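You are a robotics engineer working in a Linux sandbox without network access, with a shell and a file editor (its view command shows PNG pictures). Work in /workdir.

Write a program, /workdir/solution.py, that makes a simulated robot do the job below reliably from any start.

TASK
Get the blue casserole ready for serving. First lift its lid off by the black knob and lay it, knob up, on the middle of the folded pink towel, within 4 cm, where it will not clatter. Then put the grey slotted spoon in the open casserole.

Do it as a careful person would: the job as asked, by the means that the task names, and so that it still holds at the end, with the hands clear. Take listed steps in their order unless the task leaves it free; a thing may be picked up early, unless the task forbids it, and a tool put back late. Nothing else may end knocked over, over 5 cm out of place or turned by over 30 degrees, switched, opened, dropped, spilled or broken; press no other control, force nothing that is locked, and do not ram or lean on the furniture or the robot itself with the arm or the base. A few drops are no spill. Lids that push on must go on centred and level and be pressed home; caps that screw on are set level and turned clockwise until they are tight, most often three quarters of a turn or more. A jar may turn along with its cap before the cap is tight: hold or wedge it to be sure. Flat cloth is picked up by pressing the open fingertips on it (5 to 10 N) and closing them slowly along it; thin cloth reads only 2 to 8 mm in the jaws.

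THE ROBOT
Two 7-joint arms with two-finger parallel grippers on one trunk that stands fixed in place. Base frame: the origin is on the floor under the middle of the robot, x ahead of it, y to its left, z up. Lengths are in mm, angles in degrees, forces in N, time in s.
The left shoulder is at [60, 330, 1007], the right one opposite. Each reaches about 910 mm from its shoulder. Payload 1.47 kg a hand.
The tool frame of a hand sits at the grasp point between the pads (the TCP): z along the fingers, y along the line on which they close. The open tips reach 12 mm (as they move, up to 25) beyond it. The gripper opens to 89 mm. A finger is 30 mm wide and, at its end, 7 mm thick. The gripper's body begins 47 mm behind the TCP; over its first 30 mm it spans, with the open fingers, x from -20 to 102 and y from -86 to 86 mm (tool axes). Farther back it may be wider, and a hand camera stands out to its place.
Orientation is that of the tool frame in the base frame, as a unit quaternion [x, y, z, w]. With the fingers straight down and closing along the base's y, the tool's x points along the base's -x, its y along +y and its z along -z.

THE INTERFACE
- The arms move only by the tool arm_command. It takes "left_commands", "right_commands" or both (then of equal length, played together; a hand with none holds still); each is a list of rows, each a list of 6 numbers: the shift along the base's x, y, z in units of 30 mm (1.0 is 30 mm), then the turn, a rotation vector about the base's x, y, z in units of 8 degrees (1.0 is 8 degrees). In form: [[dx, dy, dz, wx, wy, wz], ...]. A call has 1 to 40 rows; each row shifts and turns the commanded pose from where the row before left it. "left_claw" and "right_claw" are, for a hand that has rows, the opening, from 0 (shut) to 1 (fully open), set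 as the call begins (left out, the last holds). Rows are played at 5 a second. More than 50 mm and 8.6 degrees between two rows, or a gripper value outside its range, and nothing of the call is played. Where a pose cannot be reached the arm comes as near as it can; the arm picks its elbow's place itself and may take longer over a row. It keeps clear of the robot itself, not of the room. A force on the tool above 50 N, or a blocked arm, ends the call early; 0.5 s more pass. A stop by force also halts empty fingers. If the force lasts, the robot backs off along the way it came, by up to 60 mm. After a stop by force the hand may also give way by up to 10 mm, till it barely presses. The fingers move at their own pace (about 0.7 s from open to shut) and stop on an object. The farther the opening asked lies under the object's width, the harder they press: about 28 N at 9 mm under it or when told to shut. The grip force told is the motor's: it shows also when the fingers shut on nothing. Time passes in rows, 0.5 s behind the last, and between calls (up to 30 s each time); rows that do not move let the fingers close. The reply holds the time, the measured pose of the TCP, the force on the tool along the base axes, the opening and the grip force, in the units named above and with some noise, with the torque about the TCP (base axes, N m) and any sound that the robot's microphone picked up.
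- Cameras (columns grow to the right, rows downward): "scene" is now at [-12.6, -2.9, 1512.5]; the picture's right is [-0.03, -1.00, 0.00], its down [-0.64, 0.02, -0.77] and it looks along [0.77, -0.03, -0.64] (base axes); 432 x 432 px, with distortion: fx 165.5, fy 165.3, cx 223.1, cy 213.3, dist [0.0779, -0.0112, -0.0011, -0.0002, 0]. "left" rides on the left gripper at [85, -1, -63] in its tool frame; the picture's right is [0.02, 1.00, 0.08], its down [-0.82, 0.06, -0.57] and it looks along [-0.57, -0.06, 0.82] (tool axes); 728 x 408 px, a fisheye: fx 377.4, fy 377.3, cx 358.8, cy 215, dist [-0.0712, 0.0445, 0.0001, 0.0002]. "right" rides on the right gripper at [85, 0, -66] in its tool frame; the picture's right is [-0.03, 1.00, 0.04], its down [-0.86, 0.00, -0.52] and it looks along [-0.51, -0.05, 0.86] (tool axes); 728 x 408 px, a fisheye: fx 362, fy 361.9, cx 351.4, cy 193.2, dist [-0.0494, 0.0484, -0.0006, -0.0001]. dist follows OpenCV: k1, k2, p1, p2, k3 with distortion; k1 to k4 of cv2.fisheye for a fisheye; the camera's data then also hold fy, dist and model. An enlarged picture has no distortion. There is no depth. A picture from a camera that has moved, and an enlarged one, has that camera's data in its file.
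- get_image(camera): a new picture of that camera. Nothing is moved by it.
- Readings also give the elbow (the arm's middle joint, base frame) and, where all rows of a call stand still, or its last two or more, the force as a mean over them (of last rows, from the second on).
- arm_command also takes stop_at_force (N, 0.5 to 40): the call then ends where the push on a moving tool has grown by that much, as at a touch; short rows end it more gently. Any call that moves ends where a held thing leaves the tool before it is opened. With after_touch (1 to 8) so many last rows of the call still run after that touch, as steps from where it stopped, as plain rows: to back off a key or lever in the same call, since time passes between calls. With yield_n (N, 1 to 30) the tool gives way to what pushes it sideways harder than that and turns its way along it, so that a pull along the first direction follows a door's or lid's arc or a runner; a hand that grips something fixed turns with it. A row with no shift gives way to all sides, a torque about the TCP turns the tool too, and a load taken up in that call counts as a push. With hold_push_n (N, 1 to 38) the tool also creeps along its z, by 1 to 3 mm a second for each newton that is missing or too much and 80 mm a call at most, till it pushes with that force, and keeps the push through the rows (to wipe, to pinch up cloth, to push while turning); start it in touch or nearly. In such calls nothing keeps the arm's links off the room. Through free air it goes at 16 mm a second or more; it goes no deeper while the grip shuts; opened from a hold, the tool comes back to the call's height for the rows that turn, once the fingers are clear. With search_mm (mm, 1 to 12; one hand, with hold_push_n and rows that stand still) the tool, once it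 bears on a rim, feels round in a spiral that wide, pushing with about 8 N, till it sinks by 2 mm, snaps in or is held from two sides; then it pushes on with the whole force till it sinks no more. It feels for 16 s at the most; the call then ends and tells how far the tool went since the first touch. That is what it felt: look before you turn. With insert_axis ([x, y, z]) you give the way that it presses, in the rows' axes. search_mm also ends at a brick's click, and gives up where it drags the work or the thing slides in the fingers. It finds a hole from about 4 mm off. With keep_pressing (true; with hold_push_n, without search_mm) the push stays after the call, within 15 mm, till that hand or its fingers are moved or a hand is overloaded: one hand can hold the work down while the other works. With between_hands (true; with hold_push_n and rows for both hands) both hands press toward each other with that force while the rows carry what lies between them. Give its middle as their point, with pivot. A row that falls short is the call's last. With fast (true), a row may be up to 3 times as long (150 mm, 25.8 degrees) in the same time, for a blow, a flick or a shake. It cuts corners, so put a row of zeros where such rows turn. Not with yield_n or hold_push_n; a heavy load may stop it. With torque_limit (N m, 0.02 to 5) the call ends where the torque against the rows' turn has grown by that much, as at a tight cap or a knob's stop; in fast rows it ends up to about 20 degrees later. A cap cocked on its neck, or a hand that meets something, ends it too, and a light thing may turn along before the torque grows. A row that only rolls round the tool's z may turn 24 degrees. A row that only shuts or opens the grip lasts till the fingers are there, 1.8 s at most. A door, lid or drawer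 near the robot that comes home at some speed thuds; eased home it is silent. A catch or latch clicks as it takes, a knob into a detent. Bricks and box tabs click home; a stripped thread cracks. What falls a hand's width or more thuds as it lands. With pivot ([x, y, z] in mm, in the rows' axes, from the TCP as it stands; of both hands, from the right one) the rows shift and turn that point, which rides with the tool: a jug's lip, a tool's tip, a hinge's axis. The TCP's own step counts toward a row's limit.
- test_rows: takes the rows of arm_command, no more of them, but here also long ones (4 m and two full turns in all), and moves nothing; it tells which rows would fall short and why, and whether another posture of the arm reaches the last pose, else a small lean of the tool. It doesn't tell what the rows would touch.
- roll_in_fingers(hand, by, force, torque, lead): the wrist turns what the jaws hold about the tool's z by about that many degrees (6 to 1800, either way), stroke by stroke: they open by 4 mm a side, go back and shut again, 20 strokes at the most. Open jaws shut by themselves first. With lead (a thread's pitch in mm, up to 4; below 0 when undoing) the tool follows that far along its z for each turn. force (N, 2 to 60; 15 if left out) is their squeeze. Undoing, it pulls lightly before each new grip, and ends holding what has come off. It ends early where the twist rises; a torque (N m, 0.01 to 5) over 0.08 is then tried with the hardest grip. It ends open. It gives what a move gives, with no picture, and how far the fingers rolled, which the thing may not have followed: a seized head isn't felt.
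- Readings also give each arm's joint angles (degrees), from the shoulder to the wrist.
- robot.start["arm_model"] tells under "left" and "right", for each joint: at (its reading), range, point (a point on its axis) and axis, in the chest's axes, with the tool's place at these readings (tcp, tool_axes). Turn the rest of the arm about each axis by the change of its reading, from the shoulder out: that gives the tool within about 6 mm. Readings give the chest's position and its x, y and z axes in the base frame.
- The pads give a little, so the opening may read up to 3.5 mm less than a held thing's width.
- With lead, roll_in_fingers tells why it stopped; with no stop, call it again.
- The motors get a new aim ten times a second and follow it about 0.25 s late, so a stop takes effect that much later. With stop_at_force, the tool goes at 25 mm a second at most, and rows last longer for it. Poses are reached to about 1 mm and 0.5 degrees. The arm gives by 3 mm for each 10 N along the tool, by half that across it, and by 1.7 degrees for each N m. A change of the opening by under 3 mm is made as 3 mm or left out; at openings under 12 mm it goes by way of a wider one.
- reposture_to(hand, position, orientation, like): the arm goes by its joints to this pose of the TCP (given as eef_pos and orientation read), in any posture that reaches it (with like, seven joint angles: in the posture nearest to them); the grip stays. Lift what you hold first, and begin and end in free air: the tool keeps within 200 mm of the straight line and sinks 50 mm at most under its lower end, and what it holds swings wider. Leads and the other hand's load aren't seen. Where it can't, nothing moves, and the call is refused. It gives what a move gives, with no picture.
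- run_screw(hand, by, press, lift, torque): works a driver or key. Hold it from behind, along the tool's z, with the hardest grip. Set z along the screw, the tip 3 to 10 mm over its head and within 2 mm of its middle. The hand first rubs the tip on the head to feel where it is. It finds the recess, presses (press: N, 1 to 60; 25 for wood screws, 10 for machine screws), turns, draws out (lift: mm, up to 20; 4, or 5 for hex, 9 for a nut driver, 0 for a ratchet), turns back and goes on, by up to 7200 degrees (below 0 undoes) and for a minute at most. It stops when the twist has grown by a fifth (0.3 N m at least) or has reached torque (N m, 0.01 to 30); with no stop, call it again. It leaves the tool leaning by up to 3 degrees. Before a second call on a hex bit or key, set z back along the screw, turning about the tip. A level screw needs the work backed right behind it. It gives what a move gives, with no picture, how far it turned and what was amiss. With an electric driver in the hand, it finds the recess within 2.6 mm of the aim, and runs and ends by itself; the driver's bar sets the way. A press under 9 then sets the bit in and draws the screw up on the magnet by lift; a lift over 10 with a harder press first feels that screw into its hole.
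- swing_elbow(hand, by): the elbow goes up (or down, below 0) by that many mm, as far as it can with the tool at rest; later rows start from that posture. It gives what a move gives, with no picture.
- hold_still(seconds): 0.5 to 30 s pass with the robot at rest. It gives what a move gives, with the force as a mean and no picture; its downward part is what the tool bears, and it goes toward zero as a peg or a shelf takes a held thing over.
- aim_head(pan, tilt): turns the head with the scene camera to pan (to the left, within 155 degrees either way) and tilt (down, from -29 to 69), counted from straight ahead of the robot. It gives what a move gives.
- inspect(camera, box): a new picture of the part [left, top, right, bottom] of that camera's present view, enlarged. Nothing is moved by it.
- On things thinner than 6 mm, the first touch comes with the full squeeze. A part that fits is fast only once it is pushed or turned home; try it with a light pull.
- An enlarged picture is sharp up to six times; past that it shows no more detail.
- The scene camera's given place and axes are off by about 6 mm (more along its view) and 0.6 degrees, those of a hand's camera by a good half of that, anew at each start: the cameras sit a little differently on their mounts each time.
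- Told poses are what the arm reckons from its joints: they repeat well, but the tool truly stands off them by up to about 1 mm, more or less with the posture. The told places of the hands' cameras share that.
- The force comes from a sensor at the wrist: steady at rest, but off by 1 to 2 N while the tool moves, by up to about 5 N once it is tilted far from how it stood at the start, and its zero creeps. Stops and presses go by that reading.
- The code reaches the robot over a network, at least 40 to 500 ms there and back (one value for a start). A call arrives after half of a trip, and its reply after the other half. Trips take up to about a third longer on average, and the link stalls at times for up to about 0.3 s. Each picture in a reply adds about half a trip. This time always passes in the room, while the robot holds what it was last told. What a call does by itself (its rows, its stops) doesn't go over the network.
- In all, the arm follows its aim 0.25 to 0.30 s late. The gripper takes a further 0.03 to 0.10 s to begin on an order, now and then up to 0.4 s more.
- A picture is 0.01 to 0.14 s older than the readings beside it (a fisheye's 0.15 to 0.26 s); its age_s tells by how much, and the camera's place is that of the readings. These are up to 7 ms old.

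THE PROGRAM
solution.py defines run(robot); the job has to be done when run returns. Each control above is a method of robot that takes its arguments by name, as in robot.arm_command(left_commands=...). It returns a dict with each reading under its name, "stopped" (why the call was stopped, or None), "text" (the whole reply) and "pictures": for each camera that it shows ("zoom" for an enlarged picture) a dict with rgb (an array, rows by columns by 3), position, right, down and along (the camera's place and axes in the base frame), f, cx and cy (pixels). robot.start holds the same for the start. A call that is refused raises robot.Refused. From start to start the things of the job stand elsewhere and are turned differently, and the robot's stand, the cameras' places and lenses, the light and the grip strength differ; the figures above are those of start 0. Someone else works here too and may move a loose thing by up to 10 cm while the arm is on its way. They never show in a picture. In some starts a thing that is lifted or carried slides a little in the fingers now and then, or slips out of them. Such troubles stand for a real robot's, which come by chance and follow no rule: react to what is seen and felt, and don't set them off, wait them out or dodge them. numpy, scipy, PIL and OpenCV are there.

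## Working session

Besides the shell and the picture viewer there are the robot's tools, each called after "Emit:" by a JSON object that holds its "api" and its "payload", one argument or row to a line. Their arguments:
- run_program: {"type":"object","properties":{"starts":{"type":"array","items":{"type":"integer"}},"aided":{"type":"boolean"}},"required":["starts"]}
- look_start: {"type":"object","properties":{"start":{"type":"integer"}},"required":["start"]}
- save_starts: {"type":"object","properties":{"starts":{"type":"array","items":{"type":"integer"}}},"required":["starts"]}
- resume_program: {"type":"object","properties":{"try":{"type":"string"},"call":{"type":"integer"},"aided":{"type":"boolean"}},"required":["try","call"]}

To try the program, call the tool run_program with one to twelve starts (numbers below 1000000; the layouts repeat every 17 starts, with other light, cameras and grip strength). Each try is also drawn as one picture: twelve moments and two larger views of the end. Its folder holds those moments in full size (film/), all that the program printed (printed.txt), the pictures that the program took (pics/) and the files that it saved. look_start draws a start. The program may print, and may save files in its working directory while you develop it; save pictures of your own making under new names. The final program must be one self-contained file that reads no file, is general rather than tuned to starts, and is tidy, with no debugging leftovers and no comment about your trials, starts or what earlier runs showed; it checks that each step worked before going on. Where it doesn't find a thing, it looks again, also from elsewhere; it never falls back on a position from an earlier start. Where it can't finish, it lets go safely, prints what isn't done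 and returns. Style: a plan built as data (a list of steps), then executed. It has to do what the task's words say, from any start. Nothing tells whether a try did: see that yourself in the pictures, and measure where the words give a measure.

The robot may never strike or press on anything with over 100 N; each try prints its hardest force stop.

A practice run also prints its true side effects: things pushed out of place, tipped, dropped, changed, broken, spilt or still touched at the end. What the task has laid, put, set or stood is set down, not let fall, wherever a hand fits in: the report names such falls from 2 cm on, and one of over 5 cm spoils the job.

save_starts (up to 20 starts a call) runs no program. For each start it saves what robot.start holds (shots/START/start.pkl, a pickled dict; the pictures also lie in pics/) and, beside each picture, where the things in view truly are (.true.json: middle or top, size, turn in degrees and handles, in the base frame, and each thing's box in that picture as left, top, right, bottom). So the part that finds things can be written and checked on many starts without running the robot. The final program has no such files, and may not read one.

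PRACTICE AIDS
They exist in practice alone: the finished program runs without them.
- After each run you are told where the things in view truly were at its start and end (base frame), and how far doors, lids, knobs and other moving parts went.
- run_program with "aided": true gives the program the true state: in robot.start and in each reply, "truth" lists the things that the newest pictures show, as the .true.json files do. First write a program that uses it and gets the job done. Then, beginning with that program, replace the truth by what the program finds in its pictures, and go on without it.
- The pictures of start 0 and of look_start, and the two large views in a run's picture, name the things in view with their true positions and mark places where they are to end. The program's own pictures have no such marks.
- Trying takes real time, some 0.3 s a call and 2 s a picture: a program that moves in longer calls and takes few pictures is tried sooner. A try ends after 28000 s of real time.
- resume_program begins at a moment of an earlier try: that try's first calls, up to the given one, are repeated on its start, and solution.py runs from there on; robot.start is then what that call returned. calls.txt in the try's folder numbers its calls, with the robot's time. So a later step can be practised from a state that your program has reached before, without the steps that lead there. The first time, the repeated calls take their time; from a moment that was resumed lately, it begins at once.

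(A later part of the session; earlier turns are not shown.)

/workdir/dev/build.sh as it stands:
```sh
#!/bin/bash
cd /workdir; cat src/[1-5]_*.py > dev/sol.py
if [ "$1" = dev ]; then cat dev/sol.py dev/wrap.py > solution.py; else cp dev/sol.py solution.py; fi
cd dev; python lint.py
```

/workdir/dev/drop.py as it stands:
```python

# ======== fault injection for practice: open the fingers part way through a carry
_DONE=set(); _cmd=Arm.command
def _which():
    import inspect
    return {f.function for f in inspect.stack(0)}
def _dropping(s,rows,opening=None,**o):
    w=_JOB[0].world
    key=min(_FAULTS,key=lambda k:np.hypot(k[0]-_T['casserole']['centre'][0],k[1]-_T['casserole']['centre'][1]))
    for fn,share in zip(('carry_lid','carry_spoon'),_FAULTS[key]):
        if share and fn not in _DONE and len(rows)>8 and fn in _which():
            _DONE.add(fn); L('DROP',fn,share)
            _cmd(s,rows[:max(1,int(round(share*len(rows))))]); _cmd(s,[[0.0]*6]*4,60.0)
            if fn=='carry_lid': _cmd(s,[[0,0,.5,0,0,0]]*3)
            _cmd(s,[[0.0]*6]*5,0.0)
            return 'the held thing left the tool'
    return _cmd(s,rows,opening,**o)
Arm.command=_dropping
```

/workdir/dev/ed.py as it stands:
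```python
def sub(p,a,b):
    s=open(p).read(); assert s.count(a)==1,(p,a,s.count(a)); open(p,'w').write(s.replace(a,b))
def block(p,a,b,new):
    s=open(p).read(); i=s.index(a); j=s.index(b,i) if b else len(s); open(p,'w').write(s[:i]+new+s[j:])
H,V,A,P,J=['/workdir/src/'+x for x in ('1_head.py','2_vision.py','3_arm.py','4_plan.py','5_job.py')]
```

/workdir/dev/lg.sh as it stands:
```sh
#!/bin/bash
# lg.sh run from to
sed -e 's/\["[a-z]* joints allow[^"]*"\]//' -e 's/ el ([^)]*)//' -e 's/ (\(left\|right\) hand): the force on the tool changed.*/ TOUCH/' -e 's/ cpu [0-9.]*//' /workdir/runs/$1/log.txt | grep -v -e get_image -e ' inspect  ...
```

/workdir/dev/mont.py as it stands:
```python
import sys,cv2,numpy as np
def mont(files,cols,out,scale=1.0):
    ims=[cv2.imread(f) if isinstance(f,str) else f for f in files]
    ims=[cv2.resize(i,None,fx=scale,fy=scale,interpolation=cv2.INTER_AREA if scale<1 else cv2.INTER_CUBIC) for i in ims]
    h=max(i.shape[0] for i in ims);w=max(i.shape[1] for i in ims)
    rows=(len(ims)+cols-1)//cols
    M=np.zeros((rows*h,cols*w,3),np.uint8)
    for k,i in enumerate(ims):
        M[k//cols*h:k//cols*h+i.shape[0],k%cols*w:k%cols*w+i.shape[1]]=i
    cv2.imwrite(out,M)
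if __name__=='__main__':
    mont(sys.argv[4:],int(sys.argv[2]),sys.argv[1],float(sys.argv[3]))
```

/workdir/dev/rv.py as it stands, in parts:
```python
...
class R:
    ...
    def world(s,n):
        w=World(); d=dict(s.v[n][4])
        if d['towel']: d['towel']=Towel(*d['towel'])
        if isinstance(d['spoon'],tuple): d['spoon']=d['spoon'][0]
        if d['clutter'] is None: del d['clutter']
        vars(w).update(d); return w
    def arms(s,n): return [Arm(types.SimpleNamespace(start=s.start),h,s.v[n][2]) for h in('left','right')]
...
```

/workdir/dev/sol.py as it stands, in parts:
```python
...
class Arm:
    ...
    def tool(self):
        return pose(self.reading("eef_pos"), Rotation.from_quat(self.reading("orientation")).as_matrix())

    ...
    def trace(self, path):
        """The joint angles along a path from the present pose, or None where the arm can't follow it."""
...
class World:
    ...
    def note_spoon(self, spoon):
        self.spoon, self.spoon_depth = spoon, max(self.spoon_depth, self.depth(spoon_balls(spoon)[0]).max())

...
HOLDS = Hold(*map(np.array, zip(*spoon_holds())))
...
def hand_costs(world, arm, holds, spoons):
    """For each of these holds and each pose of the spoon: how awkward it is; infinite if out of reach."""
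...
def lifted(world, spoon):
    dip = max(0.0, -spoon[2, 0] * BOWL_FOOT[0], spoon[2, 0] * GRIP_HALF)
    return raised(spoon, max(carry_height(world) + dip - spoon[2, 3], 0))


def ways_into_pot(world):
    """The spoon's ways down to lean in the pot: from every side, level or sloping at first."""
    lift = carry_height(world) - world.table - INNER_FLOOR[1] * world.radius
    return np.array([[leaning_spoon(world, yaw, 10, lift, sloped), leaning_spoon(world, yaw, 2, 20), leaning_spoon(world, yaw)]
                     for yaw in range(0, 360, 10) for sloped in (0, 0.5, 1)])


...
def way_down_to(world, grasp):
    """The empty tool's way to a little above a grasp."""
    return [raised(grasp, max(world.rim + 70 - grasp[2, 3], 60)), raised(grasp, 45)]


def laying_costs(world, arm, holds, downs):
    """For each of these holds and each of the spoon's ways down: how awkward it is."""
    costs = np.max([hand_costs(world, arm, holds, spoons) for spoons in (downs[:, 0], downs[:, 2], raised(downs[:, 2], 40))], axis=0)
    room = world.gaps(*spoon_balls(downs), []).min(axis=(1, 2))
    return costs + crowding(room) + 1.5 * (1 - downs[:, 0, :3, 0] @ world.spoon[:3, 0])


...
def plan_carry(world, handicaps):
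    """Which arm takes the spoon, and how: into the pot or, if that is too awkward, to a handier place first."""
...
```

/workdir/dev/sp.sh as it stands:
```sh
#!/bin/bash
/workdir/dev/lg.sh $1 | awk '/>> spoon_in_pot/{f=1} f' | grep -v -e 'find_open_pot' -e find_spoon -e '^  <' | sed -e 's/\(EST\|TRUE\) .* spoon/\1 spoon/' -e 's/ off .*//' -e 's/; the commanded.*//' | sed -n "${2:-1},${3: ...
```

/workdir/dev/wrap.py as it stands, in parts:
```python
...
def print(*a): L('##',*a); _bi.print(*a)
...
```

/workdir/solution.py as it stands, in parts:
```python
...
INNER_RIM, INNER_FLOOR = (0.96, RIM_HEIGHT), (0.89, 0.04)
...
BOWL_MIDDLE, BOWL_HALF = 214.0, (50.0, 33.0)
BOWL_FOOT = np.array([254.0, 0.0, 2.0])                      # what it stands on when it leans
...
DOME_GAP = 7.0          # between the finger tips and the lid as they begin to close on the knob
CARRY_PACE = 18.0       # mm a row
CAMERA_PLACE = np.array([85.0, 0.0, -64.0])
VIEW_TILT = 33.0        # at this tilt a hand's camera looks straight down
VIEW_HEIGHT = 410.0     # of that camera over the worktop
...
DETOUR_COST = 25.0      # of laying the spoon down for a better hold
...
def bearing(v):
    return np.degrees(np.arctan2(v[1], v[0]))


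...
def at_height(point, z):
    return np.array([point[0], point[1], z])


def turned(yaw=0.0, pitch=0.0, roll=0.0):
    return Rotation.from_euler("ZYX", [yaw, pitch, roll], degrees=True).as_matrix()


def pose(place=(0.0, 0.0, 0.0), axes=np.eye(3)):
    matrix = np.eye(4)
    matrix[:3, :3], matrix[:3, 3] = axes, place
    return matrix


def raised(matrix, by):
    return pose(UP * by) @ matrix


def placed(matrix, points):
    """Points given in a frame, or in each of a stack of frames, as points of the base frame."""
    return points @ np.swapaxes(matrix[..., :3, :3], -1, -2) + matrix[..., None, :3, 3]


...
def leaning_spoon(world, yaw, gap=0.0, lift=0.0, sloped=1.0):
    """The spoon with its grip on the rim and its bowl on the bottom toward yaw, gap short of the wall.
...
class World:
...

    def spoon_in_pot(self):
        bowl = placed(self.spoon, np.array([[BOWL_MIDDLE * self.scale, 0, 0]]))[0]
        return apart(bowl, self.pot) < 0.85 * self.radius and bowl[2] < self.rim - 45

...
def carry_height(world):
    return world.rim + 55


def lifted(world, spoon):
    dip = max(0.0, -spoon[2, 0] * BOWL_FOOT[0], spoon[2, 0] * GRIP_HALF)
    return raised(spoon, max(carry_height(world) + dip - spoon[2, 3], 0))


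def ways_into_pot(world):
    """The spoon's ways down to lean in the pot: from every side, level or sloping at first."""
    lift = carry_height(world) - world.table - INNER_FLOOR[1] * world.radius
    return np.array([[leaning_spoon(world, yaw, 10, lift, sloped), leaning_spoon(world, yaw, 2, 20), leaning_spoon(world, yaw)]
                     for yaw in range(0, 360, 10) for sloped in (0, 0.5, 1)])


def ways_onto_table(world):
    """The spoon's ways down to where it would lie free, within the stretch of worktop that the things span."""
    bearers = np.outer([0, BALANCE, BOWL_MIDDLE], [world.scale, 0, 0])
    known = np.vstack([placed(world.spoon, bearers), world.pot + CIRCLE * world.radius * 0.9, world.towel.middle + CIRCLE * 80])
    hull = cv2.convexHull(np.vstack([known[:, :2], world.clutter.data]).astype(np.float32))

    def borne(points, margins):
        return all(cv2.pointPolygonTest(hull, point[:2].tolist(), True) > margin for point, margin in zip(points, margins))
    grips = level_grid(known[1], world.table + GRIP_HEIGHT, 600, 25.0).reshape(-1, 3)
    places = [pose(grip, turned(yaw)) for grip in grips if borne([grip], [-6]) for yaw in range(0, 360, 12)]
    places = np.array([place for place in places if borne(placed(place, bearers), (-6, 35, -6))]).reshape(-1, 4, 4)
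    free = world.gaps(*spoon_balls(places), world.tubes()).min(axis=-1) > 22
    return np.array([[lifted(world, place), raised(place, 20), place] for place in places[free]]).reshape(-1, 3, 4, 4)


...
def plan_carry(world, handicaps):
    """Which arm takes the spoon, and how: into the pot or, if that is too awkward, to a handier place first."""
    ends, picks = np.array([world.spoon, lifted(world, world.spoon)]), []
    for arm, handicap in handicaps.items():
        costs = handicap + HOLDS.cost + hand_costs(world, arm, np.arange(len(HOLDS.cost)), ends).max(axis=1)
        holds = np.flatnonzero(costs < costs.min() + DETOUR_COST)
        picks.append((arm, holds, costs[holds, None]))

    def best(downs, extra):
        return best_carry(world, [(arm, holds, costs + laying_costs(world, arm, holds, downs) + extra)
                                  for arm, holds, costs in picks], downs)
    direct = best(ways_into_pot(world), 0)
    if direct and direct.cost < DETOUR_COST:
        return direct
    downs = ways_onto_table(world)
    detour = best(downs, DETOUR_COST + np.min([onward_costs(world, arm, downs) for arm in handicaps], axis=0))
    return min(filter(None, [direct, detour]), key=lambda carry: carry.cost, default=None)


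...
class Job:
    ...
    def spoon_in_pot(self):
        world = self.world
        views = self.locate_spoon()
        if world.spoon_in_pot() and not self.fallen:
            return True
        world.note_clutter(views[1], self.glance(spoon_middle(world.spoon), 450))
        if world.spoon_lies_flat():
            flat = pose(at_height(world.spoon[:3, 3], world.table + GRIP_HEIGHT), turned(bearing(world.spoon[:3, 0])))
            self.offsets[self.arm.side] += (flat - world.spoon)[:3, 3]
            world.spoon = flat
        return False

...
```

Emit:
{"api": "run_program", "payload": {
  "starts": [170,171,173,176,179,172],
  "aided": true
}}

```text
start 170: the program ran to its end; ended at 188 s after 115 calls; force stops 0; side effects: none; picture: runs/016_start170/film.png
truly, at the start (base frame, mm): casserole lid middle [631.0, -4.0, 986.0], turned -163.0 degrees; folded hand towel middle [667.0, -314.0, 885.0], turned 179.0 degrees; slotted spoon middle [616.0, 260.0, 870.0], turned -164.0 degrees; casserole middle [631.0, -4.0, 912.0], turned -163.0 degrees; pad coffee maker lid latch middle [555.0, 519.0, 1107.0], slid to 0.0 (shut 0.0, open 20.0); pad coffee maker brew button middle [561.0, 515.0, 1077.0], slid to -0.0 (shut 0.0, open 3.0)
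truly, at the end (base frame, mm): casserole lid middle [662.0, -312.0, 942.0], turned 170.0 degrees; folded hand towel middle [667.0, -314.0, 885.0], turned 179.0 degrees; slotted spoon middle [661.0, -24.0, 935.0], turned 150.0 degrees; casserole middle [631.0, -4.0, 912.0], turned -163.0 degrees; pad coffee maker lid latch middle [555.0, 519.0, 1107.0], slid to 0.0 (shut 0.0, open 20.0); pad coffee maker brew button middle [561.0, 515.0, 1077.0], slid to -0.0 (shut 0.0, open 3.0); pad coffee maker lid middle [625.0, 569.0, 1116.0], turned to -0.0 degrees (shut 0.0, open 100.0); water tank middle [652.0, 443.0, 963.0], turned 179.0 degrees; spray bottle trigger middle [780.0, -471.0, 1084.0], turned to -0.0 degrees (shut 0.0, open 20.0); pad coffee maker middle [658.0, 521.0, 984.0], turned -91.0 degrees; coffee pad middle [519.0, 457.0, 863.0], turned 179.0 degrees; coffee jug middle [599.0, 567.0, 940.0], turned -91.0 degrees; coffee pad middle [520.0, 535.0, 863.0], turned 179.0 degrees; spray bottle middle [773.0, -507.0, 994.0], turned -101.0 degrees; coffee pad middle [521.0, 613.0, 863.0], turned 179.0 degrees; donated book middle [825.0, -237.0, 1553.0], turned -91.0 degrees
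truly, parts that move: pad coffee maker lid latch slides from 0 (shut) to 20 (open) mm: 0 at the start, 0 to 0 on the way, 0 at the end; pad coffee maker brew button slides from 0 (shut) to 3 (open) mm: -0 at the start, -0 to -0 on the way, -0 at the end; pad coffee maker lid turns from 0 (shut) to 100 (open) degrees: -0 at the start, -0 to -0 on the way, -0 at the end; warming plate switch slides from 0 (shut) to 20 (open) mm: 0 at the start, 0 to 0 on the way, 0 at the end; spray bottle trigger turns from 0 (shut) to 20 (open) degrees: -0 at the start, -0 to -0 on the way, -0 at the end; hand vacuum power button slides from 0 (shut) to 2 (open) mm: -0 at the start, -0 to -0 on the way, -0 at the end
Setback while trying to lay the lid on the middle of the towel: the lid has slipped out of the fingers
Setback while trying to put the spoon in the casserole: the spoon has slipped out of the fingers
Done: the lid lies on the towel and the spoon is in the casserole.

start 171: the program ran to its end; ended at 216 s after 119 calls; force stops 0; side effects: none; picture: runs/016_start171/film.png
truly, at the start (base frame, mm): casserole lid middle [627.0, 28.0, 988.0], turned -8.0 degrees; folded hand towel middle [661.0, -276.0, 880.0], turned -177.0 degrees; slotted spoon middle [575.0, 244.0, 865.0], turned 18.0 degrees; casserole middle [627.0, 28.0, 909.0], turned -8.0 degrees; pad coffee maker lid latch middle [487.0, 546.0, 1101.0], slid to 0.0 (shut 0.0, open 20.0); pad coffee maker brew button middle [493.0, 543.0, 1071.0], slid to -0.0 (shut 0.0, open 3.0)
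truly, at the end (base frame, mm): casserole lid middle [660.0, -279.0, 939.0], turned -37.0 degrees; folded hand towel middle [661.0, -276.0, 880.0], turned -177.0 degrees; slotted spoon middle [587.0, 31.0, 934.0], turned -10.0 degrees; casserole middle [627.0, 28.0, 909.0], turned -7.0 degrees; pad coffee maker lid latch middle [487.0, 546.0, 1101.0], slid to 0.0 (shut 0.0, open 20.0); pad coffee maker brew button middle [493.0, 543.0, 1071.0], slid to -0.0 (shut 0.0, open 3.0); pad coffee maker lid middle [553.0, 601.0, 1111.0], turned to -0.0 degrees (shut 0.0, open 100.0); water tank middle [589.0, 478.0, 957.0], turned -177.0 degrees; pad coffee maker middle [590.0, 556.0, 978.0], turned -87.0 degrees; warming plate switch middle [515.0, 492.0, 883.0], slid to 0.0 (shut 0.0, open 20.0); coffee pad middle [452.0, 471.0, 857.0], turned -170.0 degrees; coffee jug middle [528.0, 598.0, 935.0], turned -87.0 degrees; spray bottle trigger middle [890.0, -473.0, 1079.0], turned to -0.0 degrees (shut 0.0, open 20.0); coffee pad middle [451.0, 560.0, 857.0], turned -177.0 degrees; spray bottle middle [855.0, -485.0, 988.0], turned -161.0 degrees; coffee pad middle [449.0, 658.0, 857.0], turned -157.0 degrees
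truly, parts that move: pad coffee maker lid latch slides from 0 (shut) to 20 (open) mm: 0 at the start, 0 to 0 on the way, 0 at the end; pad coffee maker brew button slides from 0 (shut) to 3 (open) mm: -0 at the start, -0 to -0 on the way, -0 at the end; pad coffee maker lid turns from 0 (shut) to 100 (open) degrees: -0 at the start, -0 to -0 on the way, -0 at the end; warming plate switch slides from 0 (shut) to 20 (open) mm: 0 at the start, 0 to 0 on the way, 0 at the end; spray bottle trigger turns from 0 (shut) to 20 (open) degrees: -0 at the start, -0 to -0 on the way, -0 at the end; hand vacuum power button slides from 0 (shut) to 2 (open) mm: -0 at the start, -0 to -0 on the way, -0 at the end
Setback while trying to lay the lid on the middle of the towel: the lid has slipped out of the fingers
Setback while trying to put the spoon in the casserole: the spoon has slipped out of the fingers
Done: the lid lies on the towel and the spoon is in the casserole.

start 173: the program ran to its end; ended at 214 s after 124 calls; force stops 0; side effects: none; picture: runs/016_start173/film.png
truly, at the start (base frame, mm): casserole lid middle [634.0, 54.0, 992.0], turned 101.0 degrees; folded hand towel middle [652.0, -279.0, 883.0], turned -95.0 degrees; slotted spoon middle [741.0, 281.0, 868.0], turned -19.0 degrees; casserole middle [634.0, 54.0, 912.0], turned 101.0 degrees
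truly, at the end (base frame, mm): casserole lid middle [652.0, -274.0, 942.0], turned 72.0 degrees; folded hand towel middle [652.0, -283.0, 883.0], turned -96.0 degrees; slotted spoon middle [649.0, 90.0, 938.0], turned -120.0 degrees; casserole middle [634.0, 54.0, 912.0], turned 101.0 degrees; pad coffee maker lid latch middle [552.0, 561.0, 1104.0], slid to 0.0 (shut 0.0, open 20.0); pad coffee maker brew button middle [558.0, 557.0, 1074.0], slid to -0.0 (shut 0.0, open 3.0); pad coffee maker lid middle [621.0, 611.0, 1114.0], turned to -0.0 degrees (shut 0.0, open 100.0); water tank middle [650.0, 486.0, 960.0], turned 180.0 degrees; warming plate switch middle [577.0, 504.0, 886.0], slid to 0.0 (shut 0.0, open 20.0); pad coffee maker middle [655.0, 564.0, 981.0], turned -90.0 degrees; coffee pad middle [517.0, 498.0, 860.0], turned 180.0 degrees; coffee jug middle [596.0, 609.0, 938.0], turned -90.0 degrees; spray bottle trigger middle [887.0, -462.0, 1082.0], turned to -0.0 degrees (shut 0.0, open 20.0); coffee pad middle [517.0, 576.0, 860.0], turned 180.0 degrees; spray bottle middle [861.0, -488.0, 991.0], turned -135.0 degrees; coffee pad middle [517.0, 654.0, 860.0], turned 180.0 degrees
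truly, parts that move: pad coffee maker lid latch slides from 0 (shut) to 20 (open) mm: 0 at the start, 0 to 0 on the way, 0 at the end; pad coffee maker brew button slides from 0 (shut) to 3 (open) mm: -0 at the start, -0 to -0 on the way, -0 at the end; pad coffee maker lid turns from 0 (shut) to 100 (open) degrees: -0 at the start, -0 to -0 on the way, -0 at the end; warming plate switch slides from 0 (shut) to 20 (open) mm: 0 at the start, 0 to 0 on the way, 0 at the end; spray bottle trigger turns from 0 (shut) to 20 (open) degrees: -0 at the start, -0 to -0 on the way, -0 at the end; hand vacuum power button slides from 0 (shut) to 2 (open) mm: -0 at the start, -0 to -0 on the way, -0 at the end
Setback while trying to lay the lid on the middle of the towel: the lid has slipped out of the fingers
Setback while trying to put the spoon in the casserole: the spoon isn't under the hand
Setback while trying to put the spoon in the casserole: the spoon has slipped out of the fingers
Done: the lid lies on the towel and the spoon is in the casserole.

start 176: the program ran to its end; ended at 172 s after 101 calls; force stops 0; side effects: slotted spoon was dropped, not set down; slotted spoon was let fall 7 cm into its place; picture: runs/016_start176/film.png
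truly, at the start (base frame, mm): casserole lid middle [762.0, -32.0, 999.0], turned 0.0 degrees; folded hand towel middle [723.0, -294.0, 891.0], turned -12.0 degrees; slotted spoon middle [759.0, 212.0, 876.0], turned 6.0 degrees; casserole middle [762.0, -32.0, 920.0], turned 0.0 degrees
truly, at the end (base frame, mm): casserole lid middle [725.0, -292.0, 950.0], turned -21.0 degrees; folded hand towel middle [723.0, -295.0, 891.0], turned -13.0 degrees; slotted spoon middle [685.0, -5.0, 958.0], turned -26.0 degrees; casserole middle [762.0, -32.0, 920.0], turned 0.0 degrees; pad coffee maker brew button middle [610.0, 508.0, 1082.0], slid to -0.0 (shut 0.0, open 3.0); pad coffee maker lid middle [674.0, 562.0, 1122.0], turned to -0.0 degrees (shut 0.0, open 100.0); water tank middle [701.0, 436.0, 968.0], turned 179.0 degrees; warming plate switch middle [628.0, 455.0, 894.0], slid to 0.0 (shut 0.0, open 20.0); coffee pad middle [568.0, 450.0, 868.0], turned 179.0 degrees; pad coffee maker middle [707.0, 514.0, 989.0], turned -91.0 degrees; coffee jug middle [648.0, 560.0, 946.0], turned -91.0 degrees; coffee pad middle [569.0, 528.0, 868.0], turned 179.0 degrees; spray bottle trigger middle [853.0, -531.0, 1090.0], turned to -0.0 degrees (shut 0.0, open 20.0); coffee pad middle [570.0, 606.0, 868.0], turned 179.0 degrees; spray bottle middle [818.0, -542.0, 999.0], turned -163.0 degrees
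truly, parts that move: pad coffee maker lid latch slides from 0 (shut) to 20 (open) mm: 0 at the start, 0 to 0 on the way, 0 at the end; pad coffee maker brew button slides from 0 (shut) to 3 (open) mm: -0 at the start, -0 to -0 on the way, -0 at the end; pad coffee maker lid turns from 0 (shut) to 100 (open) degrees: -0 at the start, -0 to -0 on the way, -0 at the end; warming plate switch slides from 0 (shut) to 20 (open) mm: 0 at the start, 0 to 0 on the way, 0 at the end; spray bottle trigger turns from 0 (shut) to 20 (open) degrees: -0 at the start, -0 to -0 on the way, -0 at the end; hand vacuum power button slides from 0 (shut) to 2 (open) mm: -0 at the start, -0 to -0 on the way, -0 at the end
Setback while trying to lay the lid on the middle of the towel: the lid has slipped out of the fingers
Setback while trying to put the spoon in the casserole: the spoon has slipped out of the fingers
Setback while trying to put the spoon in the casserole: there is no safe hold on the spoon
Done: the lid lies on the towel and the spoon is in the casserole.

start 179: the program ran to its end; ended at 190 s after 116 calls; force stops 0; side effects: none; picture: runs/016_start179/film.png
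truly, at the start (base frame, mm): casserole lid middle [734.0, 6.0, 984.0], turned 170.0 degrees; folded hand towel middle [665.0, -336.0, 878.0], turned -82.0 degrees; slotted spoon middle [602.0, 325.0, 863.0], turned -22.0 degrees; casserole middle [734.0, 6.0, 907.0], turned 170.0 degrees
truly, at the end (base frame, mm): casserole lid middle [667.0, -337.0, 936.0], turned 140.0 degrees; folded hand towel middle [666.0, -336.0, 878.0], turned -83.0 degrees; slotted spoon middle [698.0, 19.0, 931.0], turned -21.0 degrees; casserole middle [734.0, 6.0, 907.0], turned 170.0 degrees; pad coffee maker lid latch middle [524.0, 542.0, 1099.0], slid to 0.0 (shut 0.0, open 20.0); pad coffee maker brew button middle [530.0, 539.0, 1070.0], slid to -0.0 (shut 0.0, open 3.0); pad coffee maker lid middle [590.0, 596.0, 1109.0], turned to -0.0 degrees (shut 0.0, open 100.0); water tank middle [625.0, 473.0, 956.0], turned -177.0 degrees; warming plate switch middle [551.0, 487.0, 881.0], slid to 0.0 (shut 0.0, open 20.0); pad coffee maker middle [626.0, 551.0, 977.0], turned -87.0 degrees; coffee pad middle [491.0, 478.0, 856.0], turned -177.0 degrees; coffee jug middle [565.0, 593.0, 933.0], turned -87.0 degrees; spray bottle trigger middle [918.0, -443.0, 1077.0], turned to -0.0 degrees (shut 0.0, open 20.0); coffee pad middle [488.0, 556.0, 856.0], turned -177.0 degrees; spray bottle middle [922.0, -480.0, 986.0], turned -83.0 degrees; coffee pad middle [484.0, 670.0, 856.0], turned 164.0 degrees
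truly, parts that move: pad coffee maker lid latch slides from 0 (shut) to 20 (open) mm: 0 at the start, 0 to 0 on the way, 0 at the end; pad coffee maker brew button slides from 0 (shut) to 3 (open) mm: -0 at the start, -0 to -0 on the way, -0 at the end; pad coffee maker lid turns from 0 (shut) to 100 (open) degrees: -0 at the start, -0 to -0 on the way, -0 at the end; warming plate switch slides from 0 (shut) to 20 (open) mm: 0 at the start, 0 to 0 on the way, 0 at the end; spray bottle trigger turns from 0 (shut) to 20 (open) degrees: -0 at the start, -0 to -0 on the way, -0 at the end
Setback while trying to lay the lid on the middle of the towel: the lid has slipped out of the fingers
Setback while trying to put the spoon in the casserole: the spoon has slipped out of the fingers
Done: the lid lies on the towel and the spoon is in the casserole.

start 172: the program ran to its end; ended at 133 s after 74 calls; force stops 0; side effects: none; picture: runs/016_start172/film.png
truly, at the start (base frame, mm): casserole lid middle [784.0, 65.0, 995.0], turned 92.0 degrees; folded hand towel middle [659.0, -240.0, 889.0], turned 90.0 degrees; slotted spoon middle [589.0, 282.0, 874.0], turned 172.0 degrees; casserole middle [784.0, 65.0, 917.0], turned 92.0 degrees; pad coffee maker lid latch middle [496.0, 556.0, 1110.0], slid to 0.0 (shut 0.0, open 20.0)
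truly, at the end (base frame, mm): casserole lid middle [654.0, -234.0, 947.0], turned 73.0 degrees; folded hand towel middle [659.0, -240.0, 889.0], turned 90.0 degrees; slotted spoon middle [815.0, 39.0, 942.0], turned 121.0 degrees; casserole middle [784.0, 65.0, 917.0], turned 92.0 degrees; pad coffee maker lid latch middle [496.0, 556.0, 1110.0], slid to 0.0 (shut 0.0, open 20.0); pad coffee maker brew button middle [502.0, 553.0, 1081.0], slid to -0.0 (shut 0.0, open 3.0); pad coffee maker lid middle [562.0, 611.0, 1120.0], turned to -0.0 degrees (shut 0.0, open 100.0); water tank middle [598.0, 488.0, 967.0], turned -177.0 degrees; spray bottle trigger middle [838.0, -454.0, 1088.0], turned to -0.0 degrees (shut 0.0, open 20.0); pad coffee maker middle [598.0, 566.0, 988.0], turned -87.0 degrees; coffee pad middle [466.0, 461.0, 867.0], turned 177.0 degrees; coffee jug middle [536.0, 607.0, 944.0], turned -87.0 degrees; coffee pad middle [459.0, 570.0, 867.0], turned -177.0 degrees; spray bottle middle [855.0, -486.0, 997.0], turned -62.0 degrees; coffee pad middle [453.0, 662.0, 867.0], turned -151.0 degrees; donated book middle [773.0, 410.0, 1545.0], turned -87.0 degrees
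truly, parts that move: pad coffee maker lid latch slides from 0 (shut) to 20 (open) mm: 0 at the start, 0 to 0 on the way, 0 at the end; pad coffee maker brew button slides from 0 (shut) to 3 (open) mm: -0 at the start, -0 to -0 on the way, -0 at the end; pad coffee maker lid turns from 0 (shut) to 100 (open) degrees: -0 at the start, -0 to -0 on the way, -0 at the end; warming plate switch slides from 0 (shut) to 20 (open) mm: 0 at the start, 0 to 0 on the way, 0 at the end; spray bottle trigger turns from 0 (shut) to 20 (open) degrees: -0 at the start, -0 to -0 on the way, -0 at the end
Done: the lid lies on the towel and the spoon is in the casserole.
```

```bash
cd /workdir && for s in 170 171 173 176 179; do dev/lg.sh 016_start$s | awk '/DROP carry_lid/{f=1} />> lay_lid/{if(f)exit} f' | grep -e 'EST' -e TRUE -e TOUCH -e ' n5 ' | sed -e 's/.*\(EST\|TRUE\).* knob/\1 knob/' -e 's/ towel.*//' -e 's/ q ([^)]*)//' | uniq | tail -n +4 | tr '\n' ';' | cut -c1-700; echo; echo; done; dev/sp.sh 016_start176 | awk '/DROP/{f=1} f' | cut -c1-160 | head -30
```

```text
    30 t46.0 r n5  (632.2,-54.3,1096.8) F (0.0,0.1,0.1) T (-0.02,0.00,0.01) w 20.1  ;EST knob (634,-36,1014) sl1;EST knob (635,-36,1014) sl1;    41 t60.7 r n24 4 (634.5,-35.9,1021.0) F (-0.4,-0.1,1.5) T (-0.05,-0.01,0.02) w 63.5 stopped in row 11 TOUCH;    43 t63.7 r n5  (634.8,-36.5,1028.5) F (1.9,-0.5,2.1) T (-0.15,-0.07,0.00) w 38.4  ;TRUE knob (638,-35,1016) sl 2;EST knob (635,-35,1043) sl0;TRUE knob (637,-34,1042) sl 2;EST knob (662,-313,1044) sl0;TRUE knob (664,-313,1043) sl 2;


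    30 t52.8 r n5  (633.0,-75.4,1099.3) F (0.2,-0.2,0.2) T (0.01,0.05,0.01) w 19.9  ;EST knob (638,-77,1018) sl0;EST knob (637,-77,1018) sl0;    41 t69.8 r n23 4 (635.9,-77.4,1022.6) F (-0.2,-0.1,1.1) T (0.00,0.04,0.01) w 64.0 stopped in row 12 TOUCH;    43 t73.0 r n5  (635.9,-77.5,1029.7) F (0.3,0.2,0.3) T (-0.18,0.01,-0.04) w 40.8  ;EST knob (637,-77,1043) sl0;TRUE knob (641,-76,1044) sl 0;EST knob (657,-279,1042) sl0;TRUE knob (661,-279,1037) sl 1;


    30 t48.0 r n5  (643.6,-115.7,1104.1) F (-0.2,-0.6,-1.1) T (0.09,-0.08,0.04) w 20.1  ;EST knob (648,-150,997) sl18;EST knob (649,-151,997) sl18;    41 t62.4 r n23 4 (647.7,-153.5,1003.5) F (-0.3,-0.8,-0.5) T (0.14,-0.04,0.05) w 63.9 stopped in row 11 TOUCH;    43 t65.4 r n5  (648.5,-159.3,1009.8) F (-0.1,-5.0,-1.7) T (0.07,-0.09,-0.09) w 40.9  ;TRUE knob (649,-155,997) sl 18;EST knob (649,-152,1089) sl0;TRUE knob (648,-152,1087) sl 1;EST knob (654,-275,1088) sl1;TRUE knob (653,-275,1086) sl 1;


    30 t49.7 r n5  (732.0,-224.9,1111.4) F (0.2,-0.1,-0.1) T (0.02,0.01,0.01) w 19.9  ;EST knob (735,-245,1002) sl17;EST knob (733,-243,1002) sl17;    41 t65.9 r n23 4 (732.2,-245.0,1007.6) F (-0.3,-0.6,0.8) T (0.03,0.04,0.04) w 63.6 stopped in row 12 TOUCH;    43 t69.0 r n5  (732.3,-247.5,1014.4) F (-0.6,-0.7,0.1) T (-0.04,-0.01,0.07) w 40.8  ;EST knob (734,-244,1090) sl0;TRUE knob (734,-244,1091) sl 1;EST knob (726,-292,1091) sl0;TRUE knob (727,-291,1091) sl 1;


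    30 t50.0 r n5  (670.8,-286.1,1096.8) F (0.4,0.1,-0.1) T (-0.03,0.01,0.00) w 20.0  ;EST knob (682,-283,960) sl0;EST knob (681,-283,960) sl0;    41 t65.5 r n23 4 (679.8,-283.3,964.2) F (-0.2,0.2,1.0) T (-0.06,0.02,-0.02) w 63.5 stopped in row 12 TOUCH;    43 t68.3 r n5  (680.0,-283.4,971.3) F (0.1,-2.5,0.2) T (0.00,0.02,0.03) w 40.3  ;TRUE knob (685,-283,960) sl 0;EST knob (681,-283,985) sl0;TRUE knob (685,-282,985) sl 0;EST knob (665,-337,985) sl0;TRUE knob (668,-337,986) sl 1;


DROP carry_spoon 1.0
    81 t138.1 l n23  (622.1,16.9,1049.2) q (17,7,12,114,-29,16,33) F (-0.9,0.7,-0.5) T (-0.06,-0.02,-0.04) w 20.4  
    82 t140.0 l n4  (622.1,17.0,1049.1) q (17,7,12,114,-29,16,33) F (-0.8,0.7,0.3) T (-0.07,-0.06,-0.05) w 59.2  
    83 t142.1 l n5  (622.2,17.0,1049.2) q (17,7,12,114,-29,16,33) F (-0.7,0.8,0.2) T (-0.08,-0.05,-0.06) w 0.0  
      EST spoon (591,28,1029) (-20,0,0)
      TRUE spoon (607,34,1013) -26.0 36 [852.0, 1064.0]
## Setback while trying to put the spoon in the casserole: the spoon has slipped out of the fingers
>> let_go
    84 t144.2 l n5  (622.2,17.0,1049.2) q (17,7,12,114,-29,16,33) F (-0.8,0.8,0.3) T (-0.07,-0.05,-0.05) w 19.9  
    85 t146.0 l n6  (622.0,17.3,1093.8) q (16,4,14,111,-22,22,26) F (-0.5,0.7,0.4) T (-0.05,-0.01,-0.05) w 19.9  
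>> spoon_in_pot
    86 t148.1 l n7  (614.4,-16.7,1173.7) q (17,12,18,82,-8,54,8) F (-0.5,0.6,0.1) T (-0.07,-0.05,-0.01) w 88.3  
    88 t150.4 l n7  (654.5,53.9,1174.2) q (10,12,16,82,-2,54,-3) F (-0.4,0.5,0.6) T (-0.04,-0.01,-0.01) w 88.3  
      . best_spoon None 
      . best_spoon spoon (603.8,31.6,1006.3) (-26.7,32.6,-0.4) score 0.85
      EST spoon (604,32,1006) (-27,33,-0)
>> choose_hold
      . plan_carry None 
## Setback while trying to put the spoon in the casserole: there is no safe hold on the spoon
>> let_go
>> spoon_in_pot
    91 t157.0 l n7  (613.0,-16.6,1173.4) q (17,12,18,82,-8,54,9) F (-0.5,0.7,0.5) T (-0.07,-0.03,-0.03) w 88.3  
    93 t159.4 l n7  (650.7,53.9,1173.6) q (10,11,16,83,-2,53,-3) F (-0.6,0.3,0.3) T (-0.02,-0.06,0.00) w 88.3  
      . best_spoon spoon (603.5,31.5,1005.9) (-26.7,32.6,-0.4) score 0.85
      EST spoon (603,31,1006) (-27,33,-0)
>> lid_on_towel
    95 t164.4 l n17  (529.1,363.2,1173.9) q (-4,-25,0,120,0,51,-0) F (-0.4,0.8,0.2) T (-0.10,-0.01,-0.05) w 88.3  
    96 t166.7 r n8  (692.0,-336.1,1173.3) q (12,7,-14,88,6,52,-7) F (0.1,-0.1,-0.2) T (0.02,0.01,0.01) w 88.8  
    98 t169.0 r n7  (688.1,-254.9,1173.6) q (18,7,-11,88,-1,52,4) F (0.0,-0.3,-0.2) T (0.05,-0.02,0.03) w 88.8  
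      . knob_fit (726.4,-293.2,972.6) 
```

```bash
cd /workdir/dev && cat > t16.py <<'EOF'
from rv import *
r=R('016_start176'); k=92
w=r.world(k); arms=r.arms(90)
print(w.spoon[:3,3],w.table,w.rim,lifted(w,w.spoon)[:3,3])
for arm in arms:
    ends=np.array([w.spoon,lifted(w,w.spoon)])
    c=hand_costs(w,arm,np.arange(len(HOLDS.cost)),ends); tot=HOLDS.cost+c.max(1)
    print(arm.side,np.isfinite(c).sum(0),np.isfinite(tot).sum())
    for h in np.argsort(tot)[:8]:
        lc=laying_costs(w,arm,[h],ways_into_pot(w)).min()
        g=w.spoon@HOLDS.tool[h]
        print(h,HOLDS.tool[h,:3,3],np.degrees(np.arcsin(HOLDS.tool[h,[0,2],[2,1]])),c[h],tot[h].round(1),lc.round(1),[arm.trace(p) is not None for p in (way_down_to(w,g)[:1],way_down_to(w,g)+[g],way_down_to(w,g)+[g,ends[1]@HOLDS.tool[h]])])
o=sol.tried_on_model
def t(*a):
    x=o(*a); print(round(a[1],1),a[2].side,a[3],x and x.room); return x
sol.tried_on_model=t
plan_carry(w,{a:0 for a in arms})
EOF
python t16.py | head -60
```

```text
[ 603.8   31.6 1006.3] 863.7934811636553 975.6391811636553 [ 603.8   31.6 1167.4]
left [35  0] 0
0 [49.8  0.  19.1] [-52.5   0. ] [inf inf] inf 36.8 [False, False, False]
1 [49.8  0.  19.1] [-52.5   0. ] [inf inf] inf 37.3 [False, False, False]
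2 [47.1  0.  20.3] [-45.   0.] [inf inf] inf inf [False, False, False]
3 [47.1  0.  20.3] [-45.   0.] [inf inf] inf inf [False, False, False]
4 [44.2  0.  20.9] [-37.5   0. ] [inf inf] inf inf [False, False, False]
5 [44.2  0.  20.9] [-37.5  -0. ] [inf inf] inf inf [False, False, False]
6 [41.3  0.  21.1] [-30.   0.] [inf inf] inf inf [False, False, False]
7 [41.3  0.  21.1] [-30.  -0.] [inf inf] inf inf [False, False, False]
right [52  0] 0
0 [49.8  0.  19.1] [-52.5   0. ] [inf inf] inf 35.3 [False, False, False]
1 [49.8  0.  19.1] [-52.5   0. ] [inf inf] inf 35.6 [False, False, False]
2 [47.1  0.  20.3] [-45.   0.] [inf inf] inf 2.9 [False, False, False]
3 [47.1  0.  20.3] [-45.   0.] [inf inf] inf 2.7 [False, False, False]
4 [44.2  0.  20.9] [-37.5   0. ] [inf inf] inf 4.6 [False, False, False]
5 [44.2  0.  20.9] [-37.5  -0. ] [inf inf] inf 3.8 [False, False, False]
6 [41.3  0.  21.1] [-30.   0.] [inf inf] inf inf [False, False, False]
7 [41.3  0.  21.1] [-30.  -0.] [inf inf] inf inf [False, False, False]
```

```bash
cd /workdir && cat > /tmp/e.py <<'EOF'
import sys; sys.path.insert(0,'/workdir/dev')
from ed import *
sub(P,'''    def spoon_in_pot(self):
        bowl = placed(self.spoon, np.array([[BOWL_MIDDLE * self.scale, 0, 0]]))[0]
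''','''    def in_pot(self, spoon):
        bowl = spoon[:3, 3] + spoon[:3, 0] * BOWL_MIDDLE * self.scale
''')
sub(J,'if world.spoon_in_pot() and','if world.in_pot(world.spoon) and')
block(P,'def lifted(world, spoon):','def ways_onto_table','''def lifted(world, spoon):
    """The spoon as it is carried off: level and over the rim, or only a little raised if it is in the pot."""
    if world.in_pot(spoon):
        return raised(spoon, SMALL_LIFT)
    foot = placed(spoon, BOWL_FOOT[None])[0]
    return pose(at_height(foot, carry_height(world)), turned(bearing(spoon[:3, 0]))) @ pose(-BOWL_FOOT)


def ways_into_pot(world):
    """The spoon's ways down to lean in the pot: from every side, level or sloping at first."""
    lift = carry_height(world) - world.table - INNER_FLOOR[1] * world.radius
    starts = product(range(0, 360, 10), [lift], (0, 0.5, 1))
    if world.in_pot(world.spoon):
        starts = product(bearing(world.pot - world.spoon[:3, 3]) + np.array([-8, 0, 8]), [SMALL_LIFT], [1])
    return np.array([[leaning_spoon(world, yaw, *stage) for stage in ((10, lift, sloped), (2, 20), (0, 0))]
                     for yaw, lift, sloped in starts])


''')
sub(P,'''    if direct and direct.cost < DETOUR_COST:
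''','''    if world.in_pot(world.spoon) or (direct and direct.cost < DETOUR_COST):
''')
sub(H,'''CARRY_PACE = 18.0       # mm a row
''','''CARRY_PACE = 18.0       # mm a row
SMALL_LIFT = 30.0       # of a spoon that has fallen into the pot, to lean it there properly
''')
EOF
python /tmp/e.py && dev/build.sh dev; cd dev; python t16.py | tail -12; python mc.py 0 | cut -c1-110; cd ..; cat dev/drop.py >> solution.py; echo '_FAULTS={(631,-4):(0,1.0),(627,28):(0,0.62),(634,54):(0,0.7),(762,-32):(0,1.0),(734,6):(0,0.85),(784,65):(0,0.95),(710,21):(0,0)}' >> solution.py; for s in 170 171 173 179; do dev/sp.sh 016_start$s | awk '/DROP carry_spoon/{f=1} f' | grep -e TRUE -e plan_carry | head -3; done
```

```text
1552 lines; 17 over 120
86 [-17.    0.   20.2] [45.  0.] [0. 0.] 9.3 0.0 [True, True, True]
28 [30.2  0.  19.1] [52.5  0. ] [0. 0.] 9.8 0.3 [True, True, True]
right [52 38] 38
26 [32.9  0.  20.3] [45.  0.] [1.  2.3] 8.6 1.3 [False, False, False]
56 [ 8.   0.  20.2] [45.  0.] [0.7 1.9] 8.9 0.6 [False, False, False]
27 [32.9  0.  20.3] [45. -0.] [1.7 3. ] 9.3 2.4 [False, False, False]
57 [ 8.   0.  20.2] [45. -0.] [1.4 2.6] 9.6 1.7 [False, False, False]
28 [30.2  0.  19.1] [52.5  0. ] [0.3 0.5] 10.3 0.5 [True, True, True]
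58 [ 5.3  0.  19.1] [52.5  0. ] [0.3 0.4] 10.9 0.2 [True, True, True]
86 [-17.    0.   20.2] [45.  0.] [0.5 1.7] 10.9 0.3 [True, True, True]
29 [30.2  0.  19.1] [52.5 -0. ] [0.9 1.2] 10.9 1.5 [True, True, True]
6.5 left 26 25.630943715233144
0 l along   39 tilt -15 lean  -0 flip 1 yaw -164-> 150 slope 32 room  29 cost 1  0.5s
1 l along   41 tilt  15 lean   0 flip 0 yaw   18->   0 slope  0 room  28 cost 0  0.7s
2 l along   84 tilt -22 lean  -0 flip 1 yaw  172-> 140 slope 32 room  22 cost 6  0.1s
3 NONE 3.9s
4 l along   39 tilt  30 lean   0 flip 0 yaw    2-> -20 slope  0 room  27 cost 3  0.3s
5 l along   41 tilt -30 lean  -0 flip 1 yaw  152->-144 slope  0 room  31 cost 33 RELAY [735.5 100. ] 3.4s
6 l along   33 tilt  45 lean   0 flip 0 yaw    6-> -20 slope  0 room  26 cost 7  0.1s
7 l along   84 tilt -22 lean  -0 flip 1 yaw  154-> 120 slope 32 room  22 cost 4  0.1s
8 l along  114 tilt -15 lean -12 flip 1 yaw -172-> 130 slope 32 room  19 cost 14  0.1s
9 l along   14 tilt  30 lean   0 flip 0 yaw  -22-> -30 slope  0 room  36 cost 5  0.2s
10 l along   39 tilt -15 lean   0 flip 0 yaw -163->-110 slope  0 room  -1 cost 11  0.9s
11 l along   41 tilt  22 lean   0 flip 0 yaw   -5-> -10 slope  0 room  10 cost 1  0.3s
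12 l along  -14 tilt  38 lean   0 flip 0 yaw    5->   0 slope  0 room -21 cost 47  2.1s
13 l along   11 tilt  38 lean   0 flip 0 yaw  -20-> -20 slope  0 room  37 cost 5  0.1s
14 l along   39 tilt -15 lean   0 flip 0 yaw   72->  50 slope  0 room  29 cost 0  1.0s
15 l along   39 tilt  30 lean   0 flip 0 yaw   19-> -20 slope  0 room  27 cost 3  0.2s
16 l along   86 tilt   7 lean  12 flip 1 yaw -128-> -70 slope  0 room   6 cost 12  0.8s
      TRUE spoon (776,106,867) 154.0 0 [859.0, 881.0]
      . plan_carry carry left cost 20 room 14 hold (145,-4,19) (0,12) rest False end (742,-68,984) yaw 150 
      TRUE spoon (775,104,867) 153.0 1 [858.0, 881.0]
      TRUE spoon (490,40,984) 6.0 34 [838.0, 1034.0]
      . plan_carry carry left cost 8 room 44 hold (111,0,21) (38,0) rest False end (488,50,985) yaw -10 
      TRUE spoon (491,38,984) 6.0 34 [838.0, 1033.0]
      TRUE spoon (625,220,1006) -78.0 38 [842.0, 1059.0]
      . plan_carry carry right cost 12 room 29 hold (84,-5,23) (-22,12) rest False end (702,178,991) yaw -120 
      TRUE spoon (621,219,1006) -78.0 38 [842.0, 1059.0]
      TRUE spoon (582,206,859) -4.0 172 [839.0, 876.0]
      . plan_carry carry left cost 3 room 36 hold (14,0,21) (30,0) rest False end (602,53,982) yaw -20 
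      TRUE spoon (582,210,859) -4.0 172 [839.0, 876.0]
```

```bash
cd /workdir/dev && cat mc.py; grep -h plan_carry ../runs/01[56]_start173/log.txt
```

```text
from rv import *
import time
def setup(s):
    d=pickle.load(open(f'../shots/{s}/start.pkl','rb')); T=geo.truth(s)
    rd=dict(d); arms=[Arm(types.SimpleNamespace(start=d),h,rd) for h in('left','right')]
    w=World(); c=T['casserole']; w.pot=np.array([*c['centre'][:2],c['foot_top_z'][0]]); w.radius=T['casserole lid']['size'][0]/2; w.pot_yaw=c['yaw']; w.covered=False
    t=T['folded hand towel']; w.towel=Towel(at_height(t['centre'],w.table+56),t['yaw'],USUAL_TOWEL); w.lid=pose(w.towel.middle+UP*LID_DEPTH*w.radius)
    sp=T['slotted spoon']; w.spoon=pose(at_height(sp['handles'][0],w.table+9),turned(sp['yaw']))
    runs=sorted(glob.glob(f'../runs/0[01]*_start{s}/views.pkl'))
    for f in runs[::-1]:
        try:
            r=R(f.split('/')[-2]); ks=list(r.v); n=[n for n in r.v if r.v[n][4]['spoon'] is not None][0]; i=ks.index(n)
            if r.v[n][1]!='scene' or '008_start14' in f: continue
            w2=r.world(ks[i]); P=find_clutter(r.view(ks[i-1]),r.view(ks[i]),w2); w.clutter=cKDTree(P); break
        except Exception as e: pass
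    arms=[a for a in arms if abs(bearing(w.pot-a.shoulder))<48]
    return w,arms
def put(a,q):
    t=a.forward(q)[0]; a.readings[a.side+'_joint angles']=q; a.readings[a.side+'_eef_pos']=t[:3,3]; a.readings[a.side+'_orientation']=Rotation.from_matrix(t[:3,:3]).as_quat()
def ready(w,arms):
    for a in arms:
        a.home_yaw=max(bearing(w.pot),4.); put(a,a.solve(np.array([a.home_yaw*a.hinges[0,2],-10,0,110,0,45,0]),a.home(w.table)))
    a=min(arms,key=lambda a:apart(a.shoulder,spoon_middle(w.spoon)))
    q=a.trace([a.viewpoint(spoon_middle(w.spoon),w.table+VIEW_HEIGHT) if a.viewpoint.__code__.co_varnames[2]=='height' else a.viewpoint(spoon_middle(w.spoon),w)])
    if q is None: print('no view')
    else: put(a,q[-1])
    return {b:np.zeros(len(HOLDS.tool))+3*(b is not a) for b in arms}
def show(w,c):
    if c is None: return 'NONE'
    h=HOLDS.tool[c.hold]
    return '%s along %4.0f tilt %3.0f lean %3.0f flip %d yaw %4.0f->%4.0f slope %2.0f room %3.0f cost %.0f %s'%(c.arm.side[0],h[0,3],np.degrees(np.arcsin(h[0,2])),np.degrees(np.arcsin(h[2,1])),h[1,1]>0,bearing(w.spoon[:3,0]),bearing(c.down[0][:3,0]),slant(c.down[0]),c.room,c.cost,'' if slant(c.down[-1])>5 else 'RELAY %s'%c.down[-1][:2,3])
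if __name__=='__main__':
    N=int(sys.argv[1]); rng=np.random.default_rng(1)
    for s in map(int,sys.argv[2:] or range(17)):
        w,arms=setup(s); t=time.time(); print(s,show(w,plan_carry(w,ready(w,arms))),'%.1fs'%(time.time()-t),flush=True)
        s0=w.spoon; wall=w.wall; k=0
        while k<N:
            w.spoon=s0; mid=spoon_middle(s0)
            sp=(pose(mid+heading(rng.uniform(0,360))*rng.uniform(40,100),turned(rng.uniform(-25,25)))@pose(-mid)@s0)
            if w.gaps(*spoon_balls(sp),w.tubes()).min()<3 or apart(spoon_middle(sp),w.pot)<125: continue
            k+=1; w.spoon=sp; c=plan_carry(w,ready(w,arms))
            if c is None or c.room<5 or HOLDS.cost[c.hold]>6: print('     ',sp[:2,3],show(w,c),flush=True)
      . plan_carry carry left cost 0 room 28 hold (41,0,20) (15,0) rest False end (503,105,989) yaw -20  cpu 0.3
      . plan_carry carry left cost 0 room 28 hold (41,0,20) (15,0) rest False end (506,106,991) yaw -20  cpu 0.4
      . plan_carry carry left cost 5 room 18 hold (41,0,19) (7,0) rest False end (634,196,991) yaw -90  cpu 0.1
      . plan_carry carry right cost 12 room 29 hold (84,-5,23) (-22,12) rest False end (702,178,991) yaw -120  cpu 0.1
```

```bash
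cd /workdir/dev && python - <<'EOF'
s=open('mc.py').read()
i=s.index("    runs=sorted(glob"); j=s.index("    arms=[a for a")
s=s[:i]+'''    runs=[f for f in sorted(glob.glob('../runs/0[1-9]*_start*/views.pkl')) if int(f.split('start')[1].split('/')[0])%17==s]
    for f in runs[::-1]:
        r=R(f.split('/')[-2]); ks=list(r.v); ns=[n for n in r.v if r.v[n][4]['spoon'] is not None]
        if len(ns)>1 and r.v[ns[0]][1]=='scene' and ks[0]==1: w.clutter=r.world(ns[1]).clutter; break
    w.note_spoon(w.spoon)
'''+s[j:]
open('mc.py','w').write(s)
EOF
python mc.py 0 | cut -c1-110; cat t8.py
```

```text
0 l along   39 tilt -15 lean  -0 flip 1 yaw -164-> 150 slope 32 room  29 cost 1  0.6s
1 l along   41 tilt  15 lean   0 flip 0 yaw   18->   0 slope  0 room  28 cost 0  0.8s
2 l along   84 tilt -22 lean  -0 flip 1 yaw  172-> 140 slope 32 room  22 cost 6  0.1s
3 l along   41 tilt  15 lean   0 flip 0 yaw  -19-> -20 slope  0 room  28 cost 0  0.4s
4 l along   39 tilt  30 lean   0 flip 0 yaw    2-> -20 slope  0 room  27 cost 3  0.3s
5 l along   41 tilt -30 lean  -0 flip 1 yaw  152->-144 slope  0 room  31 cost 33 RELAY [735.5 100. ] 3.4s
6 l along   33 tilt  45 lean   0 flip 0 yaw    6-> -20 slope  0 room  26 cost 7  0.1s
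7 l along   84 tilt -22 lean  -0 flip 1 yaw  154-> 120 slope 32 room  22 cost 4  0.1s
8 l along  114 tilt -15 lean -12 flip 1 yaw -172-> 130 slope 32 room  19 cost 14  0.1s
9 l along  -11 tilt  30 lean   0 flip 0 yaw  -22-> -30 slope  0 room  27 cost 7  0.2s
10 l along   39 tilt -15 lean  -0 flip 1 yaw -163-> 180 slope 32 room  29 cost 1  0.3s
11 l along   41 tilt  22 lean   0 flip 0 yaw   -5-> -10 slope  0 room  28 cost 1  0.2s
12 l along  -14 tilt  38 lean   0 flip 0 yaw    5-> -10 slope  0 room  18 cost 9  0.1s
13 l along  -14 tilt  38 lean   0 flip 0 yaw  -20-> -20 slope  0 room  15 cost 13  0.1s
14 l along   39 tilt -15 lean   0 flip 0 yaw   72->  50 slope  0 room  29 cost 0  1.0s
15 l along   39 tilt  30 lean   0 flip 0 yaw   19-> -20 slope  0 room  27 cost 3  0.2s
16 l along   41 tilt   7 lean  -0 flip 1 yaw -128-> -70 slope 16 room  14 cost 7  0.7s
from rv import *
import time
ims=[]
for run in sys.argv[2:]:
    r=R(run); ks=list(r.v)
    if sys.argv[1]=='s':
        n=[n for n in r.v if r.v[n][4]['spoon'] is not None][0]; i=ks.index(n)
        w=r.world(ks[i]); v=r.view(ks[i-1]); f=r.view(ks[i])
    else:
        i=[j for j,k in enumerate(ks) if r.v[k][1]=='scene'][1]; w=r.world(ks[i+1]); v=r.view(ks[i-1]); f=r.view(ks[i])
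    im=img(v); t=time.time(); P=find_clutter(v,f,w); print(run,len(P),time.time()-t)
    dots(im,v,np.c_[P,np.full(len(P),w.table+10)],(0,0,255)); ims.append(im)
mont(ims,3,'m1.png',0.7)
```

```bash
cd /workdir/dev && python t8.py s $(cd ../runs; ls -d 015_*) > /dev/null; ls -la m1.png ../m1.png
```

```text
-rw-r--r-- 1 agent agent 1624236 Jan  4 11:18 ../m1.png
-rw-r--r-- 1 agent agent 2731524 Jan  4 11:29 m1.png
```

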